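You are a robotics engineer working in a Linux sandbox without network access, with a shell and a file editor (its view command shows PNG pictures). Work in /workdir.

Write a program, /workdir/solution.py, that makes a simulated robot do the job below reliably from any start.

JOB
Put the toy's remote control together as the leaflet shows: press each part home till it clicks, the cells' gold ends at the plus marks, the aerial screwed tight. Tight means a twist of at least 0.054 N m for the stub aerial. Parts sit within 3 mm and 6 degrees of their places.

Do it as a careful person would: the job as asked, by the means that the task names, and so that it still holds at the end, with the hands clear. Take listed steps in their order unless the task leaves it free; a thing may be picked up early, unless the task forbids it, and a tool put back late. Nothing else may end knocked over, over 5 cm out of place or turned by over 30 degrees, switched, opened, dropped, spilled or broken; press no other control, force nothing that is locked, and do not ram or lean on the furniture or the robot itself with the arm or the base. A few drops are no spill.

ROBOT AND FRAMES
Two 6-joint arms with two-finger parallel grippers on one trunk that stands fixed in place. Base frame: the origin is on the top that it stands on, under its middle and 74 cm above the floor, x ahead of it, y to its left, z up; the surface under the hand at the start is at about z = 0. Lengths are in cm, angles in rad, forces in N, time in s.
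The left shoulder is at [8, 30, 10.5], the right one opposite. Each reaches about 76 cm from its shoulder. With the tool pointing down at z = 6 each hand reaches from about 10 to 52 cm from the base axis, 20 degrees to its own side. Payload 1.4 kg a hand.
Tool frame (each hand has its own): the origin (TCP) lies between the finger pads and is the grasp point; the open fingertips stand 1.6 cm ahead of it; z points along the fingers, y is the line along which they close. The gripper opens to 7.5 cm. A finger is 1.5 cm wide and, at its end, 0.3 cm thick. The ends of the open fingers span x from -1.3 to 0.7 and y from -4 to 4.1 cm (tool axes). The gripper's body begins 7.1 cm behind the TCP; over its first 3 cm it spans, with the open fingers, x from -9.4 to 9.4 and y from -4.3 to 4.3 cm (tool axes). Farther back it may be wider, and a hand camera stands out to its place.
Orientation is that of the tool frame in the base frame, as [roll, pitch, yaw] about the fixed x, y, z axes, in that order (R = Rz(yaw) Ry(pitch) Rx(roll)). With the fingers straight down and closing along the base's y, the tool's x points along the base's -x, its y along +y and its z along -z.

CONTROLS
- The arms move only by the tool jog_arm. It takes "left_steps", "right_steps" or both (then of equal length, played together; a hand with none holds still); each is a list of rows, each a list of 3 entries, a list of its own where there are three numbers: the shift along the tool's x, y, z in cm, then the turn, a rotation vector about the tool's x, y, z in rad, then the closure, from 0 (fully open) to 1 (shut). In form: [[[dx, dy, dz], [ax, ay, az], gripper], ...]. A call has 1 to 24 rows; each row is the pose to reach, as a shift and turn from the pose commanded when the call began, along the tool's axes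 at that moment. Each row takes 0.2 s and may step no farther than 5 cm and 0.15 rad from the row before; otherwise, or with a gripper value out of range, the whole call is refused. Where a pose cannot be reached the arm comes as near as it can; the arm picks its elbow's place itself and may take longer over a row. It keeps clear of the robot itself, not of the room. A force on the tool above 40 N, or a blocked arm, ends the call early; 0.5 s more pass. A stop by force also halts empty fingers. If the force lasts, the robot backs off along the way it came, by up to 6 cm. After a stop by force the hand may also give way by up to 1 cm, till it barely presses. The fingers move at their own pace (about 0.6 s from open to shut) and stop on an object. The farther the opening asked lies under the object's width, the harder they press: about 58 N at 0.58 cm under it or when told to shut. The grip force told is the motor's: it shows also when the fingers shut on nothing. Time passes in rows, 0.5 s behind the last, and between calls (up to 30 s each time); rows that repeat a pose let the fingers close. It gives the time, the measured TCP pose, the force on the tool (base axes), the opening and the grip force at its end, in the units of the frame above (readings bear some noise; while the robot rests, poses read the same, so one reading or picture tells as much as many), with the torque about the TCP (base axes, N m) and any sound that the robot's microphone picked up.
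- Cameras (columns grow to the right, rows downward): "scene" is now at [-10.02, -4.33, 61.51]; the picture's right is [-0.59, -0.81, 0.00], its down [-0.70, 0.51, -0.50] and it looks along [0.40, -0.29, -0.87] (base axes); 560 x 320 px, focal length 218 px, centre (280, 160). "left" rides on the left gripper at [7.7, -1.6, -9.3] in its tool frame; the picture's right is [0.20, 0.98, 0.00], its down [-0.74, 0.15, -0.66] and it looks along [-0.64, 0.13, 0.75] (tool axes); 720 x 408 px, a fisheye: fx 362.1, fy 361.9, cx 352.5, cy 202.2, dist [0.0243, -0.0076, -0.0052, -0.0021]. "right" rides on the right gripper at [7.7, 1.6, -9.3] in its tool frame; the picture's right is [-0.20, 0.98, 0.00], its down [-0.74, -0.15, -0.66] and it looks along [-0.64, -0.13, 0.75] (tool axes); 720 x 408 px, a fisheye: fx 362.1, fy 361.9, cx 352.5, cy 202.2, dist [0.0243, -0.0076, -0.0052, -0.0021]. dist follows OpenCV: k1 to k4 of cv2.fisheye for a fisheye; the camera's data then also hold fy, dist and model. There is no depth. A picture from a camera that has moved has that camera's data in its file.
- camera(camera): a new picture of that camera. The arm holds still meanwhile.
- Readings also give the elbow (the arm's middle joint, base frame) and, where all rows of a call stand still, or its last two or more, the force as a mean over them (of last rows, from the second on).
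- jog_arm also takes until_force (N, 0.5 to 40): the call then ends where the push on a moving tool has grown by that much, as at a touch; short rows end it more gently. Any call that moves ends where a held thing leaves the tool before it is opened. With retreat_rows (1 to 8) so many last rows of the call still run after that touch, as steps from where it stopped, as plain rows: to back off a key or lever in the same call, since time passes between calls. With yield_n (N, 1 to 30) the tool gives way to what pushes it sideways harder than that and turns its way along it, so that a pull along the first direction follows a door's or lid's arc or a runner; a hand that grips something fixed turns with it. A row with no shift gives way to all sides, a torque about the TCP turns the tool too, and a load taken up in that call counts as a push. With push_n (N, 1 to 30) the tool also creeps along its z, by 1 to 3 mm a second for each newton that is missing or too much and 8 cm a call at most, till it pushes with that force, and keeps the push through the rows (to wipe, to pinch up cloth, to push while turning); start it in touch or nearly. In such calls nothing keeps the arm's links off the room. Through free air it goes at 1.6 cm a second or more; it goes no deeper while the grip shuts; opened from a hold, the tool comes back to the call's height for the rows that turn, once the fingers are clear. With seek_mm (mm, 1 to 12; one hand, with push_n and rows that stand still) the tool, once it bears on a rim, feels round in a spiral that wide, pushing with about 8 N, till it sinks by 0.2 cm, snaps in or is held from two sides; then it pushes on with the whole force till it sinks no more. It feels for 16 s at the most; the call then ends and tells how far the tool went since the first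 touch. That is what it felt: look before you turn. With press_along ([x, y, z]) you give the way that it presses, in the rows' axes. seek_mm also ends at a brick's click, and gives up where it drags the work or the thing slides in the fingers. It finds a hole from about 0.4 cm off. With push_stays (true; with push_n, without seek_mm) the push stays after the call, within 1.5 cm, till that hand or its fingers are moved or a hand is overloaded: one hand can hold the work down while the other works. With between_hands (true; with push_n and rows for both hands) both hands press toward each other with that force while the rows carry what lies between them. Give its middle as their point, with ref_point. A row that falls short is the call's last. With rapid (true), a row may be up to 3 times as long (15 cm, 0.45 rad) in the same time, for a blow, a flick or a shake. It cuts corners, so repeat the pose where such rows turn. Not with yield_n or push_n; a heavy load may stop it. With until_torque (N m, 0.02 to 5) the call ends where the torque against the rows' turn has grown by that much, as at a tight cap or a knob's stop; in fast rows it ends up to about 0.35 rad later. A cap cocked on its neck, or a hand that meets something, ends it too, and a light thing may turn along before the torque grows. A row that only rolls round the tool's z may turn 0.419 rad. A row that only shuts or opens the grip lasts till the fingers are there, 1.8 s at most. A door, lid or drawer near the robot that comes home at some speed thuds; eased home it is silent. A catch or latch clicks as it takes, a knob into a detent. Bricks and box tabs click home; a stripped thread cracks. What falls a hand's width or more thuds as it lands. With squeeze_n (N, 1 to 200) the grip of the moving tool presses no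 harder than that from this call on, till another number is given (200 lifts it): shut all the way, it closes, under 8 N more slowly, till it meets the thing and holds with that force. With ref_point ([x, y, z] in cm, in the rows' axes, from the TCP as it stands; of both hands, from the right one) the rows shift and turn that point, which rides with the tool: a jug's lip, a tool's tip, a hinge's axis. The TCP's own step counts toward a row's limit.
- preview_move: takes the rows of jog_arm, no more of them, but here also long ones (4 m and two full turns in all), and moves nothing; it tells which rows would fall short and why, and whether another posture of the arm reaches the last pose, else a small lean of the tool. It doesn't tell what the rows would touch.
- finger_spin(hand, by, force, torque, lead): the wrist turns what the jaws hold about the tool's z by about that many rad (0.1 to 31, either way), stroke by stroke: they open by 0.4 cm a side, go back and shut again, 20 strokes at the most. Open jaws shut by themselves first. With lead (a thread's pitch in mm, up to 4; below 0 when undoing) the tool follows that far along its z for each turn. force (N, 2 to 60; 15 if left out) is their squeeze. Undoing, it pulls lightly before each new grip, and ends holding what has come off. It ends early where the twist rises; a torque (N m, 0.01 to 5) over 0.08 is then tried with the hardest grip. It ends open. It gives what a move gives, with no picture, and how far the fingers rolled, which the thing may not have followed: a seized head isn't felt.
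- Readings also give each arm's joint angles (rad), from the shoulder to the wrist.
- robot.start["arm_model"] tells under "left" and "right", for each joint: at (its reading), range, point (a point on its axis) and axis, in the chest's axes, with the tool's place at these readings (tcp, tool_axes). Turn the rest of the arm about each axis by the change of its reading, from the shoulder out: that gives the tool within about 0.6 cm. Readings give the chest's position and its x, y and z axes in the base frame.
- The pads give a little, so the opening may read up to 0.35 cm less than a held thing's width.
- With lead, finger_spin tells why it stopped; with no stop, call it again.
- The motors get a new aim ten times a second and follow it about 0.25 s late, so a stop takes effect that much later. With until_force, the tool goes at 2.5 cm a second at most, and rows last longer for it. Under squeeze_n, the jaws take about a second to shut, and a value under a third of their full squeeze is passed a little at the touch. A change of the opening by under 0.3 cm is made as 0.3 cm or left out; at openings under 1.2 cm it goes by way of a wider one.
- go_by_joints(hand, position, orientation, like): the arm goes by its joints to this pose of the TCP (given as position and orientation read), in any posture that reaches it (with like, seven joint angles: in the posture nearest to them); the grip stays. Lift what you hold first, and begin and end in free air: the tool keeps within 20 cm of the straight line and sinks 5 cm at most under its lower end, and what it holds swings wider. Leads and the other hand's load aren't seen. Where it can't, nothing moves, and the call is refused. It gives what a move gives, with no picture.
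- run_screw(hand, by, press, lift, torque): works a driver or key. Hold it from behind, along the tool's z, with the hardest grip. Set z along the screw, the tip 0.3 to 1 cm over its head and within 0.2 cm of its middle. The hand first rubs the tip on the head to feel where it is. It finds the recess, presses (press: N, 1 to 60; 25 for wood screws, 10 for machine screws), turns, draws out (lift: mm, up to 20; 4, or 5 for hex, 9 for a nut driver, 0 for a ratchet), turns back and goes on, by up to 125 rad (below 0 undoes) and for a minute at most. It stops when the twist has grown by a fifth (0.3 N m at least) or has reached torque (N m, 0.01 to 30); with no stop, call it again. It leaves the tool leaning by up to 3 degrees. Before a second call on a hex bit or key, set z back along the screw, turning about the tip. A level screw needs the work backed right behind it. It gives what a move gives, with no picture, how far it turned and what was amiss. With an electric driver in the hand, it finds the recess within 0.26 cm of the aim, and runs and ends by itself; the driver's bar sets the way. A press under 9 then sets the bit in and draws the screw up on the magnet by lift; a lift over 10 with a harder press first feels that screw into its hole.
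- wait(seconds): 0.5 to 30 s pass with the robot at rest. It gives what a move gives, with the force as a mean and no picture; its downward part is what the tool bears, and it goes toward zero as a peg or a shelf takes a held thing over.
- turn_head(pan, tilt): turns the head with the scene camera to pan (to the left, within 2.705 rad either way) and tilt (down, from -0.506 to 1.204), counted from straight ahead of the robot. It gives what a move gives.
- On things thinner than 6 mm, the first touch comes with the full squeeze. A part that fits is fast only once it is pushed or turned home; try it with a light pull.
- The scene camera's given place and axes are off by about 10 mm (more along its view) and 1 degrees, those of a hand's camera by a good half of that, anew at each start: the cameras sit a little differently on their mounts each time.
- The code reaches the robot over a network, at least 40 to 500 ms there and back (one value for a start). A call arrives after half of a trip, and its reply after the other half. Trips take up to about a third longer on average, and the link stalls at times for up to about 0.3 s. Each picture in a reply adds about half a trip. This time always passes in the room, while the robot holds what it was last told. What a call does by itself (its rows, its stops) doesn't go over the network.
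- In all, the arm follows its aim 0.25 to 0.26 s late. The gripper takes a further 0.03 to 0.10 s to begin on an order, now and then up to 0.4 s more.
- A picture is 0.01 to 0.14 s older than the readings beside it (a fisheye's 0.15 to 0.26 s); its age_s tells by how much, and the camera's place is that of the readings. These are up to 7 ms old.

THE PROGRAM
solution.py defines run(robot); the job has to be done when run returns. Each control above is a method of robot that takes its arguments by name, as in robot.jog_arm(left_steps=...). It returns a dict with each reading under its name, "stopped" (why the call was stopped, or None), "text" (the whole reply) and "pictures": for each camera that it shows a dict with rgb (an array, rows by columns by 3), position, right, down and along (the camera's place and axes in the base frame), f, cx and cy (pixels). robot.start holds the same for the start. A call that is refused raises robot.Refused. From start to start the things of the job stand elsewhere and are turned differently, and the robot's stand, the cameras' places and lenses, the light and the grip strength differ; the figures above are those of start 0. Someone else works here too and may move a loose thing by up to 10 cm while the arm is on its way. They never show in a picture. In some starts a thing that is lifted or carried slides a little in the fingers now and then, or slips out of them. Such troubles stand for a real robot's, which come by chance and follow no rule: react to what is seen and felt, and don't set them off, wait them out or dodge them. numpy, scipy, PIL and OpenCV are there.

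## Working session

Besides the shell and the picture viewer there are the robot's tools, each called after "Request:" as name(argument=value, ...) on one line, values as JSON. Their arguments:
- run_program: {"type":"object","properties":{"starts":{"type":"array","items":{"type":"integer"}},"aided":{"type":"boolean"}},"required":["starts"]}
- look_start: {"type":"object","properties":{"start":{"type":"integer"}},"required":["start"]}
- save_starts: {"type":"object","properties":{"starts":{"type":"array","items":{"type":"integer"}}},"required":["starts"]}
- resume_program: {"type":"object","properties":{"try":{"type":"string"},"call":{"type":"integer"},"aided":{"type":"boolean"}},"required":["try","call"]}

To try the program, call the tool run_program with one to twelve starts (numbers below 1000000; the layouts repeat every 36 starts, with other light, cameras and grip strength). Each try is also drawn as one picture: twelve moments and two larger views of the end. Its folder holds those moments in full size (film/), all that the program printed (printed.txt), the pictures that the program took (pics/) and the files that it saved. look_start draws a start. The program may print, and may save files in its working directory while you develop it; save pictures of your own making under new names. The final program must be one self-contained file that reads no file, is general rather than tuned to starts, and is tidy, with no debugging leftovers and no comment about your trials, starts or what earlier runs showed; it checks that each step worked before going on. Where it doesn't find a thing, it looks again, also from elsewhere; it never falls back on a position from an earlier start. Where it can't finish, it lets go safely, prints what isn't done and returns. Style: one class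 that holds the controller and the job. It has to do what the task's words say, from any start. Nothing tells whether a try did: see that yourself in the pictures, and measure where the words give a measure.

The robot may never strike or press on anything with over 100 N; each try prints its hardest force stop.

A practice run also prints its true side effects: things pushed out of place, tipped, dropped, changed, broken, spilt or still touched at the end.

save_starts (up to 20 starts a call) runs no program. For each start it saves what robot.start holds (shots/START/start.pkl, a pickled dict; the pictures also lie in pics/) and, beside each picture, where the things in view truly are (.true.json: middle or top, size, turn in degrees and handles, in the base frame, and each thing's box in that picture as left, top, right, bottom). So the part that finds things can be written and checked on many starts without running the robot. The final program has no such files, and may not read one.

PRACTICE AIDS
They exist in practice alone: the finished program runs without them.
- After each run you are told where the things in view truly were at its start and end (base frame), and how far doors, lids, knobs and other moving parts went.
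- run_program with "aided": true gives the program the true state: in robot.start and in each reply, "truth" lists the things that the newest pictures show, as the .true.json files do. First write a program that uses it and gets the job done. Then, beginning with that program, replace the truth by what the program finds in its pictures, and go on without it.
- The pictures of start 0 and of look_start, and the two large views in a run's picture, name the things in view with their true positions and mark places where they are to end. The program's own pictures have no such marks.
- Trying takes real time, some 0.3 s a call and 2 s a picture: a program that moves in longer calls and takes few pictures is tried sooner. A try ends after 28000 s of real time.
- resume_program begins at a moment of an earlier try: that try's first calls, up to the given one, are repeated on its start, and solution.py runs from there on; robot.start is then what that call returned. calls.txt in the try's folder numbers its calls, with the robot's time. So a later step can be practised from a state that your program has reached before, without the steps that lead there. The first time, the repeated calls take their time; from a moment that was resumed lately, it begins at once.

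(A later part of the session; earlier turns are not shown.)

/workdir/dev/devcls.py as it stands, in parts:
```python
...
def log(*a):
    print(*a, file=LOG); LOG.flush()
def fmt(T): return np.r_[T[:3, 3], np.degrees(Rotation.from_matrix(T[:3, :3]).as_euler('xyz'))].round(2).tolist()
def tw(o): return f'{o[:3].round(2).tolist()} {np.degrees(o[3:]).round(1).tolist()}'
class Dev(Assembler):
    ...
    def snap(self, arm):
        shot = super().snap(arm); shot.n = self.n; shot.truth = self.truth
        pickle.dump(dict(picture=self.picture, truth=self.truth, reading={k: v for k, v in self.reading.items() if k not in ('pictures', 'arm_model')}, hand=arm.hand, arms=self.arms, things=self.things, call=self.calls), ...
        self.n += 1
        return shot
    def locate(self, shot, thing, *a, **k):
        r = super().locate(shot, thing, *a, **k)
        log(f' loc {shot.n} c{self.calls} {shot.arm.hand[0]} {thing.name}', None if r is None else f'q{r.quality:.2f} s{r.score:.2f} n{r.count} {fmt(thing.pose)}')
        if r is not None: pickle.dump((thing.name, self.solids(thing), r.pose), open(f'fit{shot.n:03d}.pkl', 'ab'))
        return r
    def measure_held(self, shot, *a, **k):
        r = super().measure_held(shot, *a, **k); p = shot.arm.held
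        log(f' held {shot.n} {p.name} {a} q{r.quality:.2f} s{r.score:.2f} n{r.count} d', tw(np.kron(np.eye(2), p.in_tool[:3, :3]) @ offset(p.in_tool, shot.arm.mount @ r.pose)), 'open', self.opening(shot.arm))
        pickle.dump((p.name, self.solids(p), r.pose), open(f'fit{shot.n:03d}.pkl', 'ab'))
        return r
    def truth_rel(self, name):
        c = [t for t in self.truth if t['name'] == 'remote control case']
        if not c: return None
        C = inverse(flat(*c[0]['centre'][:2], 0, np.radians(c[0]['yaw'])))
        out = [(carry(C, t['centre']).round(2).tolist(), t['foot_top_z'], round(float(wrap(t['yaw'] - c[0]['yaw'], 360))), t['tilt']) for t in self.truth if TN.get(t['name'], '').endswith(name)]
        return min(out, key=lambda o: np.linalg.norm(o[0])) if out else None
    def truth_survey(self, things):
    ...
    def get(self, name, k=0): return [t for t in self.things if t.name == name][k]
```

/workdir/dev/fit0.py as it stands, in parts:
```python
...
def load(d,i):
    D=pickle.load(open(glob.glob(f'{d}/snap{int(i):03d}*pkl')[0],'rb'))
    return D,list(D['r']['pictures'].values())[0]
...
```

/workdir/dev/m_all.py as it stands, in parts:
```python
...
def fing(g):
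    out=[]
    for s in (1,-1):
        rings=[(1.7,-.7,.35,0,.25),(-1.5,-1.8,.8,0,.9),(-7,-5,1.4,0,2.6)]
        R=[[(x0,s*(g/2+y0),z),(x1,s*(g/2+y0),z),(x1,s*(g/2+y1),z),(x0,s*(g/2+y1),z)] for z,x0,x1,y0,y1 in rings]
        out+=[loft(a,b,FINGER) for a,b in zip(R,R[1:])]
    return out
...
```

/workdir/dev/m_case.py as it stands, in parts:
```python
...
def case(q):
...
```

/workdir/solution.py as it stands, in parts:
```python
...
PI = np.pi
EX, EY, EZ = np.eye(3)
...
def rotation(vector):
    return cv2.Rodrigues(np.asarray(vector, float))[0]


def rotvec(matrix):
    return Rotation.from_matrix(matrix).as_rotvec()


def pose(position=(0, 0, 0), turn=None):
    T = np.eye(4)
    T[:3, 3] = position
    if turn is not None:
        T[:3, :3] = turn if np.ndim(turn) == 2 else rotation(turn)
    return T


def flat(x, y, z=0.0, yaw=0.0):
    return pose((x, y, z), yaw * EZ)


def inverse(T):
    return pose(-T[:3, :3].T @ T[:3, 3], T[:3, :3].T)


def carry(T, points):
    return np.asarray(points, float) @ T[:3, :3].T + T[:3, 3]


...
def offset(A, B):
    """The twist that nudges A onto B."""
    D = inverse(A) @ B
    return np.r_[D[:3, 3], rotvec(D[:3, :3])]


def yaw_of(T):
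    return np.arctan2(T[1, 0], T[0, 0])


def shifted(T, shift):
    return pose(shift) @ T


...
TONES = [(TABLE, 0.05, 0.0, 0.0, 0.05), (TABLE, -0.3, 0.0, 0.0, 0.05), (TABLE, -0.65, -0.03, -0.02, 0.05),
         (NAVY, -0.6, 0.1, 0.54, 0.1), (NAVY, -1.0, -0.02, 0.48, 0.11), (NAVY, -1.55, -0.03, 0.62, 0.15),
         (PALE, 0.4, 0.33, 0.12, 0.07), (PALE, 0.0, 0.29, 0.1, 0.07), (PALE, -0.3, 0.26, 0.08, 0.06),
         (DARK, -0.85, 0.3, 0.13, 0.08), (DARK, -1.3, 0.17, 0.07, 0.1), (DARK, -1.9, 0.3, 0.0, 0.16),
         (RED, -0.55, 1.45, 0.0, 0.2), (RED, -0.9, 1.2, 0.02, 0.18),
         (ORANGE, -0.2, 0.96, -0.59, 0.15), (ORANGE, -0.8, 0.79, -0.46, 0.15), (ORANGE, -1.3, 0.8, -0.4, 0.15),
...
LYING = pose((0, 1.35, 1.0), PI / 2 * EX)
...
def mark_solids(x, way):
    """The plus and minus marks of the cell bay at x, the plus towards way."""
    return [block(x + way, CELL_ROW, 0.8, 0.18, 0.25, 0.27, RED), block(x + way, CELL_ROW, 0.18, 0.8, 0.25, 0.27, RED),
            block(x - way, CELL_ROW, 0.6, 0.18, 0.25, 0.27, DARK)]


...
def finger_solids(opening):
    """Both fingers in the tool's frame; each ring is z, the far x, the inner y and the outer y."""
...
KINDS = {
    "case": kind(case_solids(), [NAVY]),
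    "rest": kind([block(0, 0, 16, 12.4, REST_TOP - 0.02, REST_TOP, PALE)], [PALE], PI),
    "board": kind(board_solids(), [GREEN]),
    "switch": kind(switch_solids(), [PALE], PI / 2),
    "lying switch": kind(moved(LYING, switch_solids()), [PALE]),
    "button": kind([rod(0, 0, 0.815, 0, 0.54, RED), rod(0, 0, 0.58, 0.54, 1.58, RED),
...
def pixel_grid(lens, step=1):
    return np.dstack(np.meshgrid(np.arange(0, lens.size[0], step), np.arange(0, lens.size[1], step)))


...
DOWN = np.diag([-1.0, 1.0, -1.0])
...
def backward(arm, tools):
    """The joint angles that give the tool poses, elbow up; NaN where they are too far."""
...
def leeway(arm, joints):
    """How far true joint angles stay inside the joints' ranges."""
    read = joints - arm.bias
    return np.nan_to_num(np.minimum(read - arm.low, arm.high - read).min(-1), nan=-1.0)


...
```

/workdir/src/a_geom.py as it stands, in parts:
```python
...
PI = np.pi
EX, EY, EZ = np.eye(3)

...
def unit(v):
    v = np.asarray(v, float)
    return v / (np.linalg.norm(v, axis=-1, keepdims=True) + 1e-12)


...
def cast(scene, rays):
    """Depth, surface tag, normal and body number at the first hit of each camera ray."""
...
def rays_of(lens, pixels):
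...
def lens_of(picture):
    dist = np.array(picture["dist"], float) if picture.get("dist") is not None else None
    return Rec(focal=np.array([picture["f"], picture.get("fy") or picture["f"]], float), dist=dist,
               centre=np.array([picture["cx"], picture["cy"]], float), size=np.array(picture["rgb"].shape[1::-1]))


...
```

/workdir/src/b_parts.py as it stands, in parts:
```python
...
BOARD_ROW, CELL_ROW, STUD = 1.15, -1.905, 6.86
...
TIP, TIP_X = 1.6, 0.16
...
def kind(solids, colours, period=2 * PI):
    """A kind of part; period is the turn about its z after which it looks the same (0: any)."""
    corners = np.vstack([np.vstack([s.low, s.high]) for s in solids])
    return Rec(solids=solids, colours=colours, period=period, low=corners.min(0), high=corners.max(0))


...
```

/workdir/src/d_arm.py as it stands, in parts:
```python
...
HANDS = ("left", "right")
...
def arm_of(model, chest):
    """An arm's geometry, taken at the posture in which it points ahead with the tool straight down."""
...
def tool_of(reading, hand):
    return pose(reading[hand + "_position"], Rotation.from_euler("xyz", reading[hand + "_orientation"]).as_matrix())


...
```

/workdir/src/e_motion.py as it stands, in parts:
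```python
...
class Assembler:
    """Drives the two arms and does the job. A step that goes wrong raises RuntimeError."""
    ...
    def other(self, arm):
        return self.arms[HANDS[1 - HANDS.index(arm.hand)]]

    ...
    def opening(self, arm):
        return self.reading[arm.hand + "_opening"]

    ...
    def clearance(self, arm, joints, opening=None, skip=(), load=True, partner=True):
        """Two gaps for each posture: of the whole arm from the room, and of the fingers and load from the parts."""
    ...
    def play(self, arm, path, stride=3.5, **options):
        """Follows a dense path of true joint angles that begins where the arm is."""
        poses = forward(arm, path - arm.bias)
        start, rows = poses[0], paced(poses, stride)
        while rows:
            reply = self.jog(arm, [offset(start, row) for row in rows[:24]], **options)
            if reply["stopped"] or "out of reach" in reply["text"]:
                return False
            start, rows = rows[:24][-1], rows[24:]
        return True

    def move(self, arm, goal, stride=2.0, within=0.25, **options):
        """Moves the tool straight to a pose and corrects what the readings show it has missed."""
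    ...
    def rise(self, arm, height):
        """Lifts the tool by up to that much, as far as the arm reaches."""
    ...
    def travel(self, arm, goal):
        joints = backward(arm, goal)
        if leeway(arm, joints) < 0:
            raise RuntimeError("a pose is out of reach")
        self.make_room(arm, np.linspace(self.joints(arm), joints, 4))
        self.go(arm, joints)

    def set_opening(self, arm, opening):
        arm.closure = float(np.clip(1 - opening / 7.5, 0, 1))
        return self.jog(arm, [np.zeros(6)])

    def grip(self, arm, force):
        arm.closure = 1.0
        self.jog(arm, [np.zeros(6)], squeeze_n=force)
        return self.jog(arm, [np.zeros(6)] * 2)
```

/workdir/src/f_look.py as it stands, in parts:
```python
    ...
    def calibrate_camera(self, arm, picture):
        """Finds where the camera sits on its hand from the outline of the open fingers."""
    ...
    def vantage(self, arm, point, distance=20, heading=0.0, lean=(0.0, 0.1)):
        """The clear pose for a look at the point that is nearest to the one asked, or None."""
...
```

```bash
cd /workdir && cat >> src/b_parts.py <<'E'


def grasp(x, tip, yaw, pitch=0.0):
    """The tool in a part's frame, with its fingertips at that x and height; at yaw 0 it closes along the part's y."""
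    turn = rotation(yaw * EZ) @ rotation(pitch * EY) @ DOWN
    return pose((x, 0, tip + 0.45 * abs(np.sin(pitch))), turn) @ pose((-0.05, 0, -TIP))


def grasps(width, spots, tip, yaws=(0, PI), pitches=(0, -0.2, 0.2, -0.4, 0.4, -0.6)):
    """Ways to hold a part. A pitch below 0 leans the fingers away from the camera; spots are x and cost."""
    return [Rec(tool=grasp(x, tip, yaw, pitch), width=width, cost=cost + 2 * abs(pitch), yaw=yaw)
            for x, cost in spots for yaw in yaws for pitch in pitches]


ROUND = np.arange(12) * PI / 6
GRASPS = {
    "case": grasps(6.2, [(0, 0), (2.5, 0.5), (-2.5, 0.5)], 0.3),
    "board": grasps(1.79, [(1.9, 0)], 0.42),
    "switch": grasps(2.0, [(0, 0)], 0.28, ROUND[::3]),
    "button": grasps(1.16, [(0, 0)], 0.8, ROUND),
    "module": grasps(2.6, [(0, 0)], 0.28),
    "face cover": grasps(3.8, [(0, 0)], 0.7),
    "knob": grasps(1.5, [(0, 0)], 0.3, ROUND),
    "aerial": grasps(1.36, [(0, 0)], 0.5, ROUND, (0,)),
    "cell": grasps(1.42, [(0, 0)], -0.25),
    "battery cover": grasps(2.35, [(-3, 0)], 0.75, (0,)) + grasps(2.35, [(3, 0)], 0.75, (PI,)),
}
E
cat > src/g_handle.py <<'E'

    # ------------------------------------------------------------ picking and placing

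    def awkwardness(self, arm, tools, opening, skip, lift=4.5):
        """What it costs to come straight down to each tool pose; infinite where that can't be done."""
        stack = np.stack([shifted(tools, height * EZ) for height in (0, lift / 3, lift)])
        joints = backward(arm, stack)
        slack = leeway(arm, joints).min(0)
        costs = np.where(slack > 0.03, 4 * np.maximum(0.2 - slack, 0), np.inf)
        able = np.isfinite(costs)
        if able.any():
            room, near = [gaps.reshape(3, -1).min(0) for gaps in self.clearance(
                arm, joints[:, able].reshape(-1, 6), opening, skip, load=False, partner=self.other(arm).held is not None)]
            costs[able] += np.where((room > 0.7) & (near > 0.08),
                                    0.4 * np.maximum(3 - room, 0) + 2 * np.maximum(0.6 - near, 0), np.inf)
        return costs

    def reaches(self, arm, thing, holds, T):
        """For each hold on a thing at T: its cost and the opening to come with."""
        tools = T @ np.array([hold.tool for hold in holds])
        openings = np.minimum(holds[0].width + np.array([1.6, 0.8]), 7.5)
        costs = np.array([self.awkwardness(arm, tools, opening, [thing]) + extra for opening, extra in zip(openings, (0, 0.4))])
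        return costs.min(0), openings[costs.argmin(0)]

    def plan(self, thing, goals, skip, arms=None):
        """The best arm, hold and goal for taking a thing straight to one of the goals, or None."""
        holds, plans = GRASPS[thing.name], []
        tools = np.array([hold.tool for hold in holds])
        for arm in arms or self.arms.values():
            costs, openings = self.reaches(arm, thing, holds, thing.pose)
            costs += [hold.cost for hold in holds]
            for index, goal in enumerate(goals):
                total = costs + self.awkwardness(arm, goal @ tools, holds[0].width + 0.6, [thing] + skip)
                best = total.argmin()
                plans.append(Rec(arm=arm, hold=holds[best], opening=openings[best], goal=index, cost=total[best]))
        best = min(plans, key=lambda plan: plan.cost)
        return best if np.isfinite(best.cost) else None

    def look_at(self, arm, thing, **view):
        tool = self.vantage(arm, carry(thing.pose, (0, 0, 0.5)), **view)
        if tool is None:
            return None
        self.travel(arm, tool)
        return self.locate(self.snap(arm), thing, 3.0, 0.3, anywhere=True)

    def pick(self, arm, thing, hold, opening, force=30):
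        self.set_opening(arm, opening)
        self.travel(arm, shifted(thing.pose @ hold.tool, 4.5 * EZ))
        for height in (2.2, 0.0):
            before = thing.pose
            if self.locate(self.snap(arm), thing, anywhere=True) is None:
                raise RuntimeError(f"the {thing.name} is not where it was")
            if thing.kind.period == 0:
                thing.pose = thing.pose @ flat(0, 0, 0, yaw_of(before) - yaw_of(thing.pose))
            self.move(arm, shifted(thing.pose @ hold.tool, height * EZ), within=0.15)
        in_tool = inverse(self.tool(arm)) @ thing.pose
        self.grip(arm, force)
        if abs(self.opening(arm) - hold.width + 0.1) > 0.35:
            raise RuntimeError(f"the grip on the {thing.name} failed")
        ideal = inverse(hold.tool)
        slip = np.r_[(in_tool - ideal)[:3, 3], rotvec(in_tool[:3, :3] @ ideal[:3, :3].T)] * (1, 0, 1, 0, 1, 0)
        arm.held, thing.holder, thing.group = thing, arm.hand, None
        thing.in_tool = pose(ideal[:3, 3] + slip[:3], rotation(slip[3:]) @ ideal[:3, :3])
        self.rise(arm, 4.5)

    def check_held(self, shot):
        result = self.measure_held(shot)
        if result.merit < 1.2:
            wider = self.measure_held(shot, True)
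            result = wider if wider.merit > result.merit + 0.1 else result
        shot.arm.held.in_tool = shot.arm.mount @ result.pose

    def steer(self, arm, seat, tolerance, tries=6):
        """Brings the part in the fingers to a pose in the case's frame by what the hand's camera shows of both."""
        part = arm.held
        for attempt in range(tries + 1):
            shot = self.snap(arm)
            self.check_held(shot)
            if self.locate(shot, self.case, anywhere=True) is None:
                raise RuntimeError("the case is not where it was")
            goal = self.case.pose @ seat
            miss = offset(goal, self.tool(arm) @ part.in_tool)
            half = part.kind.high[0]
            self.trace("miss", miss)
            if np.hypot(miss[0], abs(miss[1]) + half * abs(miss[5])) < tolerance and abs(miss[2]) < 0.15 or attempt == tries:
                return miss
            self.move(arm, goal @ inverse(part.in_tool))

    def let_go(self, arm, extra=0.7):
        part = arm.held
        self.put(part, self.tool(arm) @ part.in_tool)
        self.set_opening(arm, min(self.opening(arm) + extra, 7.5))
        arm.held = part.holder = part.group = None
E
cat >> dev/devcls.py <<'E'
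    def trace(self, what, value): log('  ', what, tw(value) if np.shape(value) == (6,) else value)
    def begin(self):
        for h, arm in self.arms.items(): log('cam', self.calibrate_camera(arm, self.robot.start['pictures'][h]))
        seen = {(t['name'], tuple(t['centre'])): t for t in self.robot.start['truth']}
        self.truth_survey(list(seen.values()))
    def tune(self, arm, thing):
        for heading, lean, dist in ((0, (0, .1), 20), (1.3, (.3, .3), 19), (-1.3, (-.3, -.1), 19), (0, (0, .5), 24), (0, (0, -0.1), 16)):
            self.look_at(arm, thing, distance=dist, heading=heading, lean=lean); log('   bias', np.degrees(arm.bias).round(1))
    def state(self, arm, tag):
        r = self.reading; h = arm.hand
        rel = inverse(self.case.pose) @ self.tool(arm) @ arm.held.in_tool if arm.held else inverse(self.case.pose) @ self.tool(arm) @ pose((0, 0, TIP))
        log('  ', tag, f'c{self.calls}', fmt(rel), 'F', r[h + '_ft_force'], 'open', r[h + '_opening'])
E
cat > dev/x1.py <<'E'
def run(robot):
    d = Dev(robot)
    try:
        d.begin()
        for arm in d.arms.values(): d.tune(arm, d.case)
        for name, seat, gap in (('board', flat(0, BOARD_ROW, 1.17), 0.7), ('button', flat(0, BOARD_ROW, 1.33), 0.7), ('module', flat(-1.9, BOARD_ROW, 1.33), 0.75)):
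            th = d.get(name); log('=====', name)
            arm = min(d.arms.values(), key=lambda a: np.linalg.norm(a.points[0, :2] - th.pose[:2, 3]))
            d.look_at(arm, th)
            seats = [seat] + ([seat @ flat(0, 0, 0, PI)] if name == 'module' else [])
            skip = [d.case] + [t for t in d.things if t.seated is not None]
            if name == 'button':
                plans = [(d.plan(th, [d.case.pose @ seat @ flat(0, 0, 0, a)], skip), a) for a in ROUND]; 
                seats = [seat @ flat(0, 0, 0, a) for a in ROUND]
            p = d.plan(th, [d.case.pose @ s for s in seats], skip)
            if p is None: log('no plan'); break
            arm = p.arm; seat = seats[p.goal]; log('plan', arm.hand, p.hold.yaw, p.cost, p.opening)
            d.pick(arm, th, p.hold, p.opening)
            d.travel(arm, shifted(d.case.pose @ seat @ inverse(th.in_tool), 4.5 * EZ))
            d.steer(arm, shifted(seat, 2 * EZ), 0.3, 2)
            d.steer(arm, shifted(seat, gap * EZ), 0.05)
            log('truth', d.truth_rel(name)); d.state(arm, 'before')
            for f in (3, 3, 8, 15, 25):
                d.jog(arm, [np.zeros(6)] * 6, push_n=f); d.state(arm, f'push {f}')
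                d.snap(arm); log('truth', d.truth_rel(name))
            d.let_go(arm); d.rise(arm, 4)
            th.seated = seat; d.put(d.case, d.case.pose); shot = d.snap(arm); d.locate(shot, d.case); log('truth', d.truth_rel(name))
    except Exception: log(traceback.format_exc())
E
cat > mk.sh <<'E'
#!/bin/sh
cd /workdir; cat src/[a-y]_*.py dev/devcls.py "$1" > solution.py; python -c "import ast;ast.parse(open('solution.py').read())"
E
chmod +x mk.sh; ./mk.sh dev/x1.py; python - <<'E'
import pickle
st=pickle.load(open('/workdir/shots/21/start.pkl','rb')); print(st.keys())
E
```

```text
dict_keys(['stopped', 'text', 't', 'left_position', 'left_orientation', 'left_ft_force', 'left_torque', 'left_opening', 'left_gripper_force', 'left_joint angles', 'left_elbow', 'right_position', 'right_orientation', 'right_ft_force', 'right_torque', 'right_opening', 'right_gripper_force', 'right_joint angles', 'right_elbow', 'chest position', 'chest axes', 'head pan, tilt', 'pictures', 'arm_model'])
```

Request:
run_program(starts=[21,25], aided=true)

```text
start 21: the program crashed; ended at 0 s after 0 calls; force stops 0; side effects: none; picture: runs/011_start21/film.png
truly, at the start (base frame, cm): remote control case middle [19.9, -3.0, 1.7], turned 104.0 degrees; horn button middle [24.1, -41.9, 0.9], turned 22.0 degrees; battery cell middle [23.8, 32.0, 0.7], turned 5.0 degrees; battery cell middle [16.3, 16.6, 0.7], turned -86.0 degrees; circuit board middle [32.7, 20.0, 2.0], turned -90.0 degrees; lever switch middle [18.0, -19.3, 1.0], turned -115.0 degrees; lever switch middle [29.6, -9.3, 1.0], turned -160.0 degrees; radio module middle [25.8, -16.1, 0.5], turned 62.0 degrees; face cover middle [40.4, -31.8, 0.7], turned -4.0 degrees; lever knob middle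 [22.4, -22.7, 0.6], turned -48.0 degrees; lever knob middle [24.3, -31.2, 0.6], turned 77.0 degrees; stub aerial middle [26.5, 13.2, 4.2], turned -90.0 degrees; battery cover middle [41.7, 2.2, 0.6], turned 75.0 degrees; parts rest middle [29.5, 19.0, 0.8], turned -90.0 degrees; remote control leaflet middle [60.8, -5.5, 13.3], turned -87.0 degrees; core pin holder middle [31.0, 71.5, 1.0], turned -90.0 degrees
truly, at the end (base frame, cm): remote control case middle [19.9, -3.0, 1.7], turned 104.0 degrees; horn button middle [24.1, -41.9, 0.9], turned 22.0 degrees; battery cell middle [23.8, 32.0, 0.7], turned 5.0 degrees; battery cell middle [16.3, 16.6, 0.7], turned -86.0 degrees; circuit board middle [32.7, 20.0, 2.0], turned -90.0 degrees; lever switch middle [18.0, -19.3, 1.0], turned -115.0 degrees; lever switch middle [29.6, -9.3, 1.0], turned -160.0 degrees; radio module middle [25.8, -16.1, 0.5], turned 62.0 degrees; face cover middle [40.4, -31.8, 0.7], turned -4.0 degrees; lever knob middle [22.4, -22.7, 0.6], turned -48.0 degrees; lever knob middle [24.3, -31.2, 0.6], turned 77.0 degrees; stub aerial middle [26.5, 13.2, 4.2], turned -90.0 degrees; battery cover middle [41.7, 2.2, 0.6], turned 75.0 degrees; parts rest middle [29.5, 19.0, 0.8], turned -90.0 degrees; remote control leaflet middle [60.8, -5.5, 13.3], turned -87.0 degrees; core pin holder middle [31.0, 71.5, 1.0], turned -90.0 degrees
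Traceback (most recent call last):
  File "solution.py", line 354, in <module>
    "case": grasps(6.2, [(0, 0), (2.5, 0.5), (-2.5, 0.5)], 0.3),
            ~~~~~~^^^^^^^^^^^^^^^^^^^^^^^^^^^^^^^^^^^^^^^^^^^^^
  File "solution.py", line 348, in grasps
    return [Rec(tool=grasp(x, tip, yaw, pitch), width=width, cost=cost + 2 * abs(pitch), yaw=yaw)
                     ~~~~~^^^^^^^^^^^^^^^^^^^^
  File "solution.py", line 342, in grasp
    turn = rotation(yaw * EZ) @ rotation(pitch * EY) @ DOWN
                                                       ^^^^
NameError: name 'DOWN' is not defined

start 25: the program crashed; ended at 0 s after 0 calls; force stops 0; side effects: none; picture: runs/011_start25/film.png
truly, at the start (base frame, cm): remote control case middle [32.3, 6.2, 1.7], turned -4.0 degrees; horn button middle [37.1, -27.5, 0.9], turned -15.0 degrees; battery cell middle [16.2, 31.4, 0.7], turned -97.0 degrees; battery cell middle [23.2, 28.0, 0.7], turned -129.0 degrees; circuit board middle [39.9, 28.1, 2.0], turned -86.0 degrees; lever switch middle [26.0, -36.6, 1.0], turned 26.0 degrees; lever switch middle [45.4, -3.3, 1.0], turned -114.0 degrees; radio module middle [16.6, -20.1, 0.5], turned 58.0 degrees; face cover middle [17.8, -0.4, 0.7], turned -85.0 degrees; lever knob middle [28.5, -1.9, 0.6], turned -68.0 degrees; lever knob middle [37.9, -17.6, 0.6], turned 11.0 degrees; stub aerial middle [34.2, 21.0, 4.2], turned -86.0 degrees; battery cover middle [39.4, -9.2, 0.6], turned -175.0 degrees; parts rest middle [36.8, 26.9, 0.8], turned -86.0 degrees; remote control leaflet middle [60.9, -6.9, 13.3], turned -89.0 degrees
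truly, at the end (base frame, cm): remote control case middle [32.3, 6.2, 1.7], turned -4.0 degrees; horn button middle [37.1, -27.5, 0.9], turned -15.0 degrees; battery cell middle [16.2, 31.4, 0.7], turned -97.0 degrees; battery cell middle [23.2, 28.0, 0.7], turned -129.0 degrees; circuit board middle [39.9, 28.1, 2.0], turned -86.0 degrees; lever switch middle [26.0, -36.6, 1.0], turned 26.0 degrees; lever switch middle [45.4, -3.3, 1.0], turned -114.0 degrees; radio module middle [16.6, -20.1, 0.5], turned 58.0 degrees; face cover middle [17.8, -0.4, 0.7], turned -85.0 degrees; lever knob middle [28.5, -1.9, 0.6], turned -68.0 degrees; lever knob middle [37.9, -17.6, 0.6], turned 11.0 degrees; stub aerial middle [34.2, 21.0, 4.2], turned -86.0 degrees; battery cover middle [39.4, -9.2, 0.6], turned -175.0 degrees; parts rest middle [36.8, 26.9, 0.8], turned -86.0 degrees; remote control leaflet middle [60.9, -6.9, 13.3], turned -89.0 degrees
Traceback (most recent call last):
  File "solution.py", line 354, in <module>
    "case": grasps(6.2, [(0, 0), (2.5, 0.5), (-2.5, 0.5)], 0.3),
            ~~~~~~^^^^^^^^^^^^^^^^^^^^^^^^^^^^^^^^^^^^^^^^^^^^^
  File "solution.py", line 348, in grasps
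    return [Rec(tool=grasp(x, tip, yaw, pitch), width=width, cost=cost + 2 * abs(pitch), yaw=yaw)
                     ~~~~~^^^^^^^^^^^^^^^^^^^^
  File "solution.py", line 342, in grasp
    turn = rotation(yaw * EZ) @ rotation(pitch * EY) @ DOWN
                                                       ^^^^
NameError: name 'DOWN' is not defined
```

```bash
cd /workdir && sed -i '/^DOWN = /d' src/d_arm.py && sed -i 's/^EX, EY, EZ = np.eye(3)/EX, EY, EZ = np.eye(3)\nDOWN = np.diag([-1.0, 1.0, -1.0])/' src/a_geom.py && cat > dev/mock.py <<'E'
# local kinematic stand-in for the robot (no physics): mock.py start [program]
import sys,os,pickle,json,time
import numpy as np
os.makedirs('/tmp/mock',exist_ok=True)
START=int(sys.argv[1]); PROG=sys.argv[2] if len(sys.argv)>2 else '/workdir/solution.py'
wd=f'/tmp/mock/{START}'; os.system(f'rm -rf {wd}; mkdir -p {wd}'); os.chdir(wd)
exec(compile(open(PROG).read(),PROG,'exec'))
NAMES={'remote control case': 'case', 'parts rest': 'rest', 'circuit board': 'board', 'lever switch': 'lying switch', 'horn button': 'button', 'radio module': 'module','face cover': 'face cover', 'lever knob': 'knob', 'stub aerial': 'aerial', 'battery cell': 'cell', 'battery cover': 'battery cover'}
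def layout(s):
    f='/workdir/dev/layouts.json'
    if os.path.exists(f): return json.load(open(f))[s%36]
    seen={}
    for c in ['scene','right','left']:
        for t in json.load(open(f'/workdir/shots/{s}/pics/000_{c}.true.json'))['things']: seen[(t['name'],tuple(t['centre']))]=t
    return list(seen.values())
class Mock:
    class Refused(Exception): pass
    def __init__(s,n):
        st=pickle.load(open(f'/workdir/shots/{n}/start.pkl','rb')); s.st=st; s.t=0; s.truth=layout(n); s.n=0
        s.arms={h:arm_of(st['arm_model'][h],np.array(st['chest position'])) for h in HANDS}
        s.T={h:tool_of(st,h) for h in HANDS}; s.open={h:7.5 for h in HANDS}; s.held={h:None for h in HANDS}
        X,NOM=pickle.load(open('/workdir/dev/fing.pkl','rb'))[1:]
        s.mount={}
        for h in HANDS:
            a=Rec(hand=h); me=Rec(reading=st,opening=lambda a:7.5); Assembler.calibrate_camera(me,a,st['pictures'][h]); s.mount[h]=a.mount; setattr(s,'white'+h,a.white)
        s.obj=[]
        for t in s.truth:
            k=NAMES.get(t['name'])
            if k: s.obj.append(Rec(name=k,full=t['name'],on=None,T=flat(*t['centre'][:2],{'board':1.5,'aerial':.6,'cell':t['centre'][2]}.get(k,0),np.radians(t['yaw']))))
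        s.case=[o for o in s.obj if o.name=='case'][0]
        s.start=dict(st,truth=s.truth)
    def reply(s,**k):
        r=dict(stopped=None,text='t: 0',t=s.t)
        for h in HANDS:
            r.update({h+'_position':s.T[h][:3,3].round(2).tolist(),h+'_orientation':Rotation.from_matrix(s.T[h][:3,:3]).as_euler('xyz').round(3).tolist(),h+'_opening':round(s.open[h],2),h+'_ft_force':[0,0,0],h+'_torque':[0,0,0],h+'_gripper_force':0})
        r.update(k); return r
    def jog_arm(s,left_steps=None,right_steps=None,**k):
        out={}
        for h,rows in (('left',left_steps),('right',right_steps)):
            if not rows: continue
            if len(rows)>24: raise s.Refused('rows')
            T0=s.T[h]; prev=T0
            for d,a,g in rows:
                T=T0@pose(d,np.array(a,float)); o=offset(prev,T)
                if np.linalg.norm(o[:3])>5 or np.linalg.norm(o[3:])>(0.15 if np.linalg.norm(o[3:5])>1e-3 else 0.419) or not 0<=g<=1: raise s.Refused(f'step {o}')
                if leeway(s.arms[h],backward(s.arms[h],T))<-0.005: out['text']='out of reach'; break
                prev=s.T[h]=T; s.t+=.2
            if s.held[h]: s.held[h][0].T=T@s.held[h][1]; s.follow()
            want=7.5*(1-g)
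            if s.held[h] and want>s.open[h]+.05:
                o=s.held[h][0]; s.held[h]=None; s.release(o)
            if not s.held[h]:
                if want<s.open[h]:
                    for o in s.obj:
                        K=KINDS[o.name]; p=carry(inverse(o.T)@T,(0,0,1.4))
                        if o.name!='rest' and o.on is None and (p>K.low-.1).all() and (p<K.high+.1).all():
                            w=GRASPS[o.name][0].width
                            if want<w<s.open[h]+.1: s.held[h]=(o,inverse(T)@o.T); want=w-.1; break
                s.open[h]=want
            if k.get('push_n') or k.get('until_force'): out['text']='sound: click'
        return s.reply(**out)
    def follow(s):
        for o in s.obj:
            if o.on is not None: o.T=s.case.T@o.on
    def release(s,o):
        rel=inverse(s.case.T)@o.T
        if o.name=='lying switch' and abs(o.T[2,1])>.6: o.name='switch'; o.T=o.T@LYING; rel=inverse(s.case.T)@o.T
        if o is not s.case and abs(rel[0,3])<7.5 and abs(rel[1,3])<3.1: o.on=rel
        else: o.T=flat(*o.T[:2,3],.71*(o.name=='cell'),yaw_of(o.T)); s.follow()
    def wait(s,seconds): return s.reply()
    def camera(s,camera):
        if os.environ.get('BLIND'): return dict(stopped=None,text='',pictures={camera:None},truth=[])
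        h=camera; p=dict(s.st['pictures'][h]); lens=lens_of(p); C=s.T[h]@s.mount[h]; V=inverse(C)
        rays=rays_of(lens,pixel_grid(lens).reshape(-1,2))
        sc=[(KINDS[o.name].solids+(mark_solids(2.81,1)+mark_solids(-2.81,1) if o.name=='case' else []),V@o.T) for o in s.obj if np.linalg.norm(o.T[:3,3]-C[:3,3])<40]+[(finger_solids(s.open[h]),inverse(s.mount[h]))]
        d,tag,nr,b=cast(sc,rays); tone=np.array([[t[1:4] for t in TONES if t[0]==k][0] for k in range(10)])[tag]
        L=tone[:,0]+np.where(b>=0,0.35*((nr@C[:3,:3].T)@unit((.3,.2,1))-1),0); g=L-(tone[:,1]+tone[:,2])/3
        rgb=(np.exp(np.c_[g+tone[:,1],g,g+tone[:,2]])*getattr(s,'white'+h)-4).reshape(408,720,3)
        p['rgb']=np.clip(cv2.GaussianBlur(rgb,(0,0),.8)+np.random.randn(408,720,3),0,255).astype(np.uint8)
        return dict(stopped=None,text='',pictures={h:p},truth=[])
robot=Mock(START); t0=time.time(); run(robot); print('mock',START,'done in',round(time.time()-t0),'s; robot time',round(robot.t))
E
./mk.sh dev/x1.py; export OMP_NUM_THREADS=1; python dev/mock.py 21; cat /tmp/mock/21/log.txt | cut -c1-170 | head -70
```

```text
mock 21 done in 21 s; robot time 92
cam True
cam True
 loc 0 c2 l case q0.99 s0.90 n1402 [19.89, -3.05, 0.0, -0.0, -0.0, 103.97]
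   bias [ 0.   0.  -0.  -0.1  0.1 -0. ]
 loc 1 c4 l case q0.98 s0.91 n1047 [19.94, -3.07, -0.0, 0.04, -0.0, 103.88]
   bias [ 0.   0.1 -0.1 -0.1 -0.   0.2]
 loc 2 c6 l case q0.99 s0.90 n1142 [19.9, -3.04, -0.01, -0.02, 0.04, 103.92]
   bias [-0.   0.  -0.1 -0.   0.   0. ]
 loc 3 c8 l case q0.98 s0.92 n1094 [19.93, -3.07, -0.01, -0.05, 0.01, 103.98]
   bias [-0.   0.  -0.1 -0.   0.   0. ]
 loc 4 c11 l case q0.99 s0.86 n1433 [19.91, -3.02, -0.01, 0.01, 0.0, 104.01]
   bias [-0. -0. -0. -0.  0.  0.]
 loc 5 c14 r case q0.99 s0.91 n1218 [19.9, -3.03, -0.0, -0.02, -0.01, 103.98]
   bias [-0.  -0.  -0.   0.1 -0.   0. ]
 loc 6 c16 r case q0.99 s0.92 n1491 [19.89, -3.01, -0.0, 0.02, -0.0, 103.94]
   bias [-0.  -0.  -0.   0.1 -0.  -0. ]
 loc 7 c18 r case q0.99 s0.92 n1400 [19.93, -3.03, 0.0, -0.04, 0.07, 103.93]
   bias [-0.  -0.  -0.   0.1 -0.  -0. ]
 loc 8 c20 r case q0.98 s0.91 n928 [19.95, -2.99, -0.01, 0.03, 0.0, 104.04]
   bias [-0.   0.  -0.1  0.1 -0.  -0. ]
 loc 9 c22 r case q0.99 s0.86 n1474 [19.92, -3.0, -0.0, -0.01, -0.02, 103.98]
   bias [-0.   0.  -0.1  0.1 -0.  -0. ]
===== board
 loc 10 c25 l board q0.92 s0.74 n465 [32.73, 20.01, 1.49, -0.03, 0.02, -89.97]
plan left 3.141592653589793 0.0 3.39
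 loc 11 c28 l board q0.96 s0.76 n568 [32.72, 20.02, 1.5, -0.05, 0.01, -89.99]
 loc 12 c30 l board q0.97 s0.80 n634 [32.72, 20.03, 1.49, -0.06, 0.02, -90.01]
 held 13 board () q0.98 s0.74 n472 d [0.01, 0.0, -0.02] [0.2, 0.1, -0.0] open 1.69
 loc 13 c36 l case q0.98 s0.63 n589 [19.93, -3.01, -0.0, 0.01, 0.06, 103.97]
   miss [0.02, 0.0, 2.52] [0.2, -0.1, 0.1]
 held 14 board () q0.98 s0.75 n472 d [0.0, 0.0, -0.0] [-0.0, 0.0, 0.0] open 1.69
 loc 14 c38 l case q0.99 s0.68 n760 [19.93, -3.0, 0.0, 0.02, 0.03, 103.97]
   miss [0.0, -0.0, -0.0] [-0.1, 0.0, -0.0]
 held 15 board () q0.98 s0.75 n469 d [0.0, -0.0, -0.0] [0.0, -0.0, 0.0] open 1.69
 loc 15 c39 l case q0.99 s0.68 n768 [19.93, -3.0, 0.0, 0.02, 0.03, 103.97]
   miss [0.0, -0.0, 1.3] [-0.0, 0.0, -0.0]
 held 16 board () q0.96 s0.75 n457 d [0.0, 0.0, -0.0] [-0.1, 0.0, -0.0] open 1.69
 loc 16 c41 l case q0.99 s0.70 n848 [19.93, -3.01, -0.0, -0.0, -0.0, 103.98]
   miss [0.0, 0.0, 0.0] [-0.1, 0.0, -0.0]
truth None
   before c41 [0.0, 1.15, 1.87, -0.07, 0.03, -0.01] F [0, 0, 0] open 1.69
   !! 42 None ['sound: click']
   push 3 c42 [0.0, 1.15, 1.87, -0.07, 0.03, -0.01] F [0, 0, 0] open 1.69
truth None
   !! 44 None ['sound: click']
   push 3 c44 [0.0, 1.15, 1.87, -0.07, 0.03, -0.01] F [0, 0, 0] open 1.69
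truth None
   !! 46 None ['sound: click']
   push 8 c46 [0.0, 1.15, 1.87, -0.07, 0.03, -0.01] F [0, 0, 0] open 1.69
truth None
   !! 48 None ['sound: click']
   push 15 c48 [0.0, 1.15, 1.87, -0.07, 0.03, -0.01] F [0, 0, 0] open 1.69
truth None
   !! 50 None ['sound: click']
   push 25 c50 [0.0, 1.15, 1.87, -0.07, 0.03, -0.01] F [0, 0, 0] open 1.69
truth None
 loc 22 c54 l case q0.62 s0.64 n924 [19.93, -3.01, 0.02, 0.28, -0.19, 104.07]
truth None
===== button
 loc 23 c56 r button q0.94 s0.90 n130 [24.16, -41.99, -0.1, 0.02, -0.01, 19.8]
plan right 0.0 0.0 2.76
 loc 24 c59 r button q0.94 s0.89 n141 [24.15, -41.92, -0.05, 0.18, -0.18, 18.29]
 loc 25 c61 r button q0.94 s0.90 n159 [24.16, -41.93, -0.04, -0.03, -0.07, 16.16]
 held 26 button () q0.83 s0.72 n64 d [0.02, -0.0, -0.06] [0.3, 0.0, -0.0] open 1.06
 loc 26 c68 r case q0.81 s0.67 n1192 [19.94, -2.99, 0.0, 0.2, 0.09, 103.96]
   miss [-0.06, 0.0, 2.58] [-0.2, -0.3, 0.1]
 held 27 button () q0.83 s0.72 n65 d [-0.01, 0.0, 0.03] [-0.1, 0.4, -0.0] open 1.06
 loc 27 c70 r case q0.79 s0.67 n1239 [19.94, -2.99, 0.02, 0.31, 0.1, 103.93]
   miss [0.0, 0.01, -0.05] [-0.1, 0.4, 0.0]
 held 28 button () q0.83 s0.72 n63 d [-0.01, -0.0, 0.01] [-0.1, 0.2, -0.0] open 1.06
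```

Request:
run_program(starts=[21,25], aided=true)

```text
start 21: the program ran to its end; ended at 62 s after 28 calls; force stops 0; side effects: none; picture: runs/012_start21/film.png
truly, at the start (base frame, cm): remote control case middle [19.9, -3.0, 1.7], turned 104.0 degrees; horn button middle [24.1, -41.9, 0.9], turned 22.0 degrees; battery cell middle [23.8, 32.0, 0.7], turned 5.0 degrees; battery cell middle [16.3, 16.6, 0.7], turned -86.0 degrees; circuit board middle [32.7, 20.0, 2.0], turned -90.0 degrees; lever switch middle [18.0, -19.3, 1.0], turned -115.0 degrees; lever switch middle [29.6, -9.3, 1.0], turned -160.0 degrees; radio module middle [25.8, -16.1, 0.5], turned 62.0 degrees; face cover middle [40.4, -31.8, 0.7], turned -4.0 degrees; lever knob middle [22.4, -22.7, 0.6], turned -48.0 degrees; lever knob middle [24.3, -31.2, 0.6], turned 77.0 degrees; stub aerial middle [26.5, 13.2, 4.2], turned -90.0 degrees; battery cover middle [41.7, 2.2, 0.6], turned 75.0 degrees; parts rest middle [29.5, 19.0, 0.8], turned -90.0 degrees; remote control leaflet middle [60.8, -5.5, 13.3], turned -87.0 degrees; core pin holder middle [31.0, 71.5, 1.0], turned -90.0 degrees
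truly, at the end (base frame, cm): remote control case middle [19.9, -3.0, 1.7], turned 104.0 degrees; horn button middle [24.1, -41.9, 0.9], turned 22.0 degrees; battery cell middle [23.8, 32.0, 0.7], turned 5.0 degrees; battery cell middle [16.3, 16.6, 0.7], turned -86.0 degrees; circuit board middle [32.7, 20.0, 2.0], turned -90.0 degrees; lever switch middle [18.0, -19.3, 1.0], turned -115.0 degrees; lever switch middle [29.6, -9.3, 1.0], turned -160.0 degrees; radio module middle [25.8, -16.1, 0.5], turned 62.0 degrees; face cover middle [40.4, -31.8, 0.7], turned -4.0 degrees; lever knob middle [22.4, -22.7, 0.6], turned -48.0 degrees; lever knob middle [24.3, -31.2, 0.6], turned 77.0 degrees; stub aerial middle [26.5, 13.2, 4.2], turned -90.0 degrees; battery cover middle [41.7, 2.2, 0.6], turned 75.0 degrees; parts rest middle [29.5, 19.0, 0.8], turned -90.0 degrees; remote control leaflet middle [60.8, -5.5, 13.3], turned -87.0 degrees

start 25: the program ran to its end; ended at 61 s after 34 calls; force stops 0; side effects: rc board is still touched; picture: runs/012_start25/film.png
truly, at the start (base frame, cm): remote control case middle [32.3, 6.2, 1.7], turned -4.0 degrees; horn button middle [37.1, -27.5, 0.9], turned -15.0 degrees; battery cell middle [16.2, 31.4, 0.7], turned -97.0 degrees; battery cell middle [23.2, 28.0, 0.7], turned -129.0 degrees; circuit board middle [39.9, 28.1, 2.0], turned -86.0 degrees; lever switch middle [26.0, -36.6, 1.0], turned 26.0 degrees; lever switch middle [45.4, -3.3, 1.0], turned -114.0 degrees; radio module middle [16.6, -20.1, 0.5], turned 58.0 degrees; face cover middle [17.8, -0.4, 0.7], turned -85.0 degrees; lever knob middle [28.5, -1.9, 0.6], turned -68.0 degrees; lever knob middle [37.9, -17.6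, 0.6], turned 11.0 degrees; stub aerial middle [34.2, 21.0, 4.2], turned -86.0 degrees; battery cover middle [39.4, -9.2, 0.6], turned -175.0 degrees; parts rest middle [36.8, 26.9, 0.8], turned -86.0 degrees; remote control leaflet middle [60.9, -6.9, 13.3], turned -89.0 degrees
truly, at the end (base frame, cm): remote control case middle [32.3, 6.2, 1.7], turned -4.0 degrees; horn button middle [37.1, -27.5, 0.9], turned -15.0 degrees; battery cell middle [16.2, 31.4, 0.7], turned -97.0 degrees; battery cell middle [23.2, 28.0, 0.7], turned -129.0 degrees; circuit board middle [39.9, 28.2, 2.0], turned -87.0 degrees; lever switch middle [26.0, -36.6, 1.0], turned 26.0 degrees; lever switch middle [45.4, -3.3, 1.0], turned -114.0 degrees; radio module middle [16.6, -20.1, 0.5], turned 58.0 degrees; face cover middle [17.8, -0.4, 0.7], turned -85.0 degrees; lever knob middle [28.5, -1.9, 0.6], turned -68.0 degrees; lever knob middle [37.9, -17.6, 0.6], turned 11.0 degrees; stub aerial middle [34.2, 21.0, 4.2], turned -86.0 degrees; battery cover middle [39.4, -9.2, 0.6], turned -175.0 degrees; parts rest middle [36.8, 26.9, 0.8], turned -86.0 degrees; remote control leaflet middle [60.9, -6.9, 13.3], turned -89.0 degrees
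```

```bash
cd /workdir && cat runs/012_start21/log.txt | cut -c1-190
```

```text
cam True
cam True
 loc 0 c2 l case q0.84 s0.81 n1466 [19.65, -3.13, -0.0, -0.11, 0.02, 102.64]
   bias [ 0.   0.3  0.3  0.4  1.1 -0.1]
 loc 1 c4 l case q0.79 s0.82 n1104 [19.78, -3.35, -0.01, -0.05, 0.02, 101.81]
   bias [ 0.   0.6 -0.1  0.5  1.3  0.9]
 loc 2 c6 l case q0.77 s0.76 n1343 [19.65, -3.14, -0.01, 0.32, 0.05, 101.29]
   bias [0.  0.4 0.2 0.4 1.3 1.2]
 loc 3 c8 l case q0.80 s0.81 n1026 [19.75, -3.54, -0.07, -0.39, 0.09, 102.04]
   bias [ 0.   0.6 -0.1  0.4  1.3  0.9]
 loc 4 c11 l case q0.61 s0.72 n1059 [19.86, -3.54, -0.01, -0.74, -1.44, 102.4]
   bias [0.  0.5 0.  0.2 1.5 0.5]
 loc 5 c14 r case q0.82 s0.74 n1270 [20.51, -3.12, 0.01, 0.12, 0.09, 103.55]
   bias [-0.2 -0.3  0.1 -1.   0.   0.5]
 loc 6 c16 r case q0.79 s0.60 n1482 [20.52, -3.03, -0.06, 0.02, -0.01, 103.24]
   bias [-0.1 -0.4  0.2 -0.9 -0.   0.5]
 loc 7 c18 r case q0.78 s0.80 n1376 [20.45, -3.12, 0.1, -0.06, 0.11, 103.45]
   bias [-0.2 -0.3  0.2 -1.2 -0.1  0.8]
 loc 8 c20 r case q0.71 s0.83 n973 [20.79, -2.81, -0.07, 0.09, -0.3, 103.21]
   bias [-0.2 -0.  -0.2 -1.1 -0.1  0.4]
 loc 9 c22 r case q0.80 s0.57 n1516 [20.6, -3.11, 0.07, 0.09, 0.11, 103.66]
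   bias [-0.4  0.1 -0.2 -1.2 -0.1  0.1]
===== board
 loc 10 c25 l board q0.64 s0.54 n384 [32.87, 20.47, 1.14, -0.67, 0.2, -90.77]
plan left 3.141592653589793 0.0 3.39
 loc 11 c28 l board None
Traceback (most recent call last):
  File "solution.py", line 1281, in run
    d.pick(arm, th, p.hold, p.opening)
    ~~~~~~^^^^^^^^^^^^^^^^^^^^^^^^^^^^
  File "solution.py", line 1158, in pick
    raise RuntimeError(f"the {thing.name} is not where it was")
RuntimeError: the board is not where it was
```

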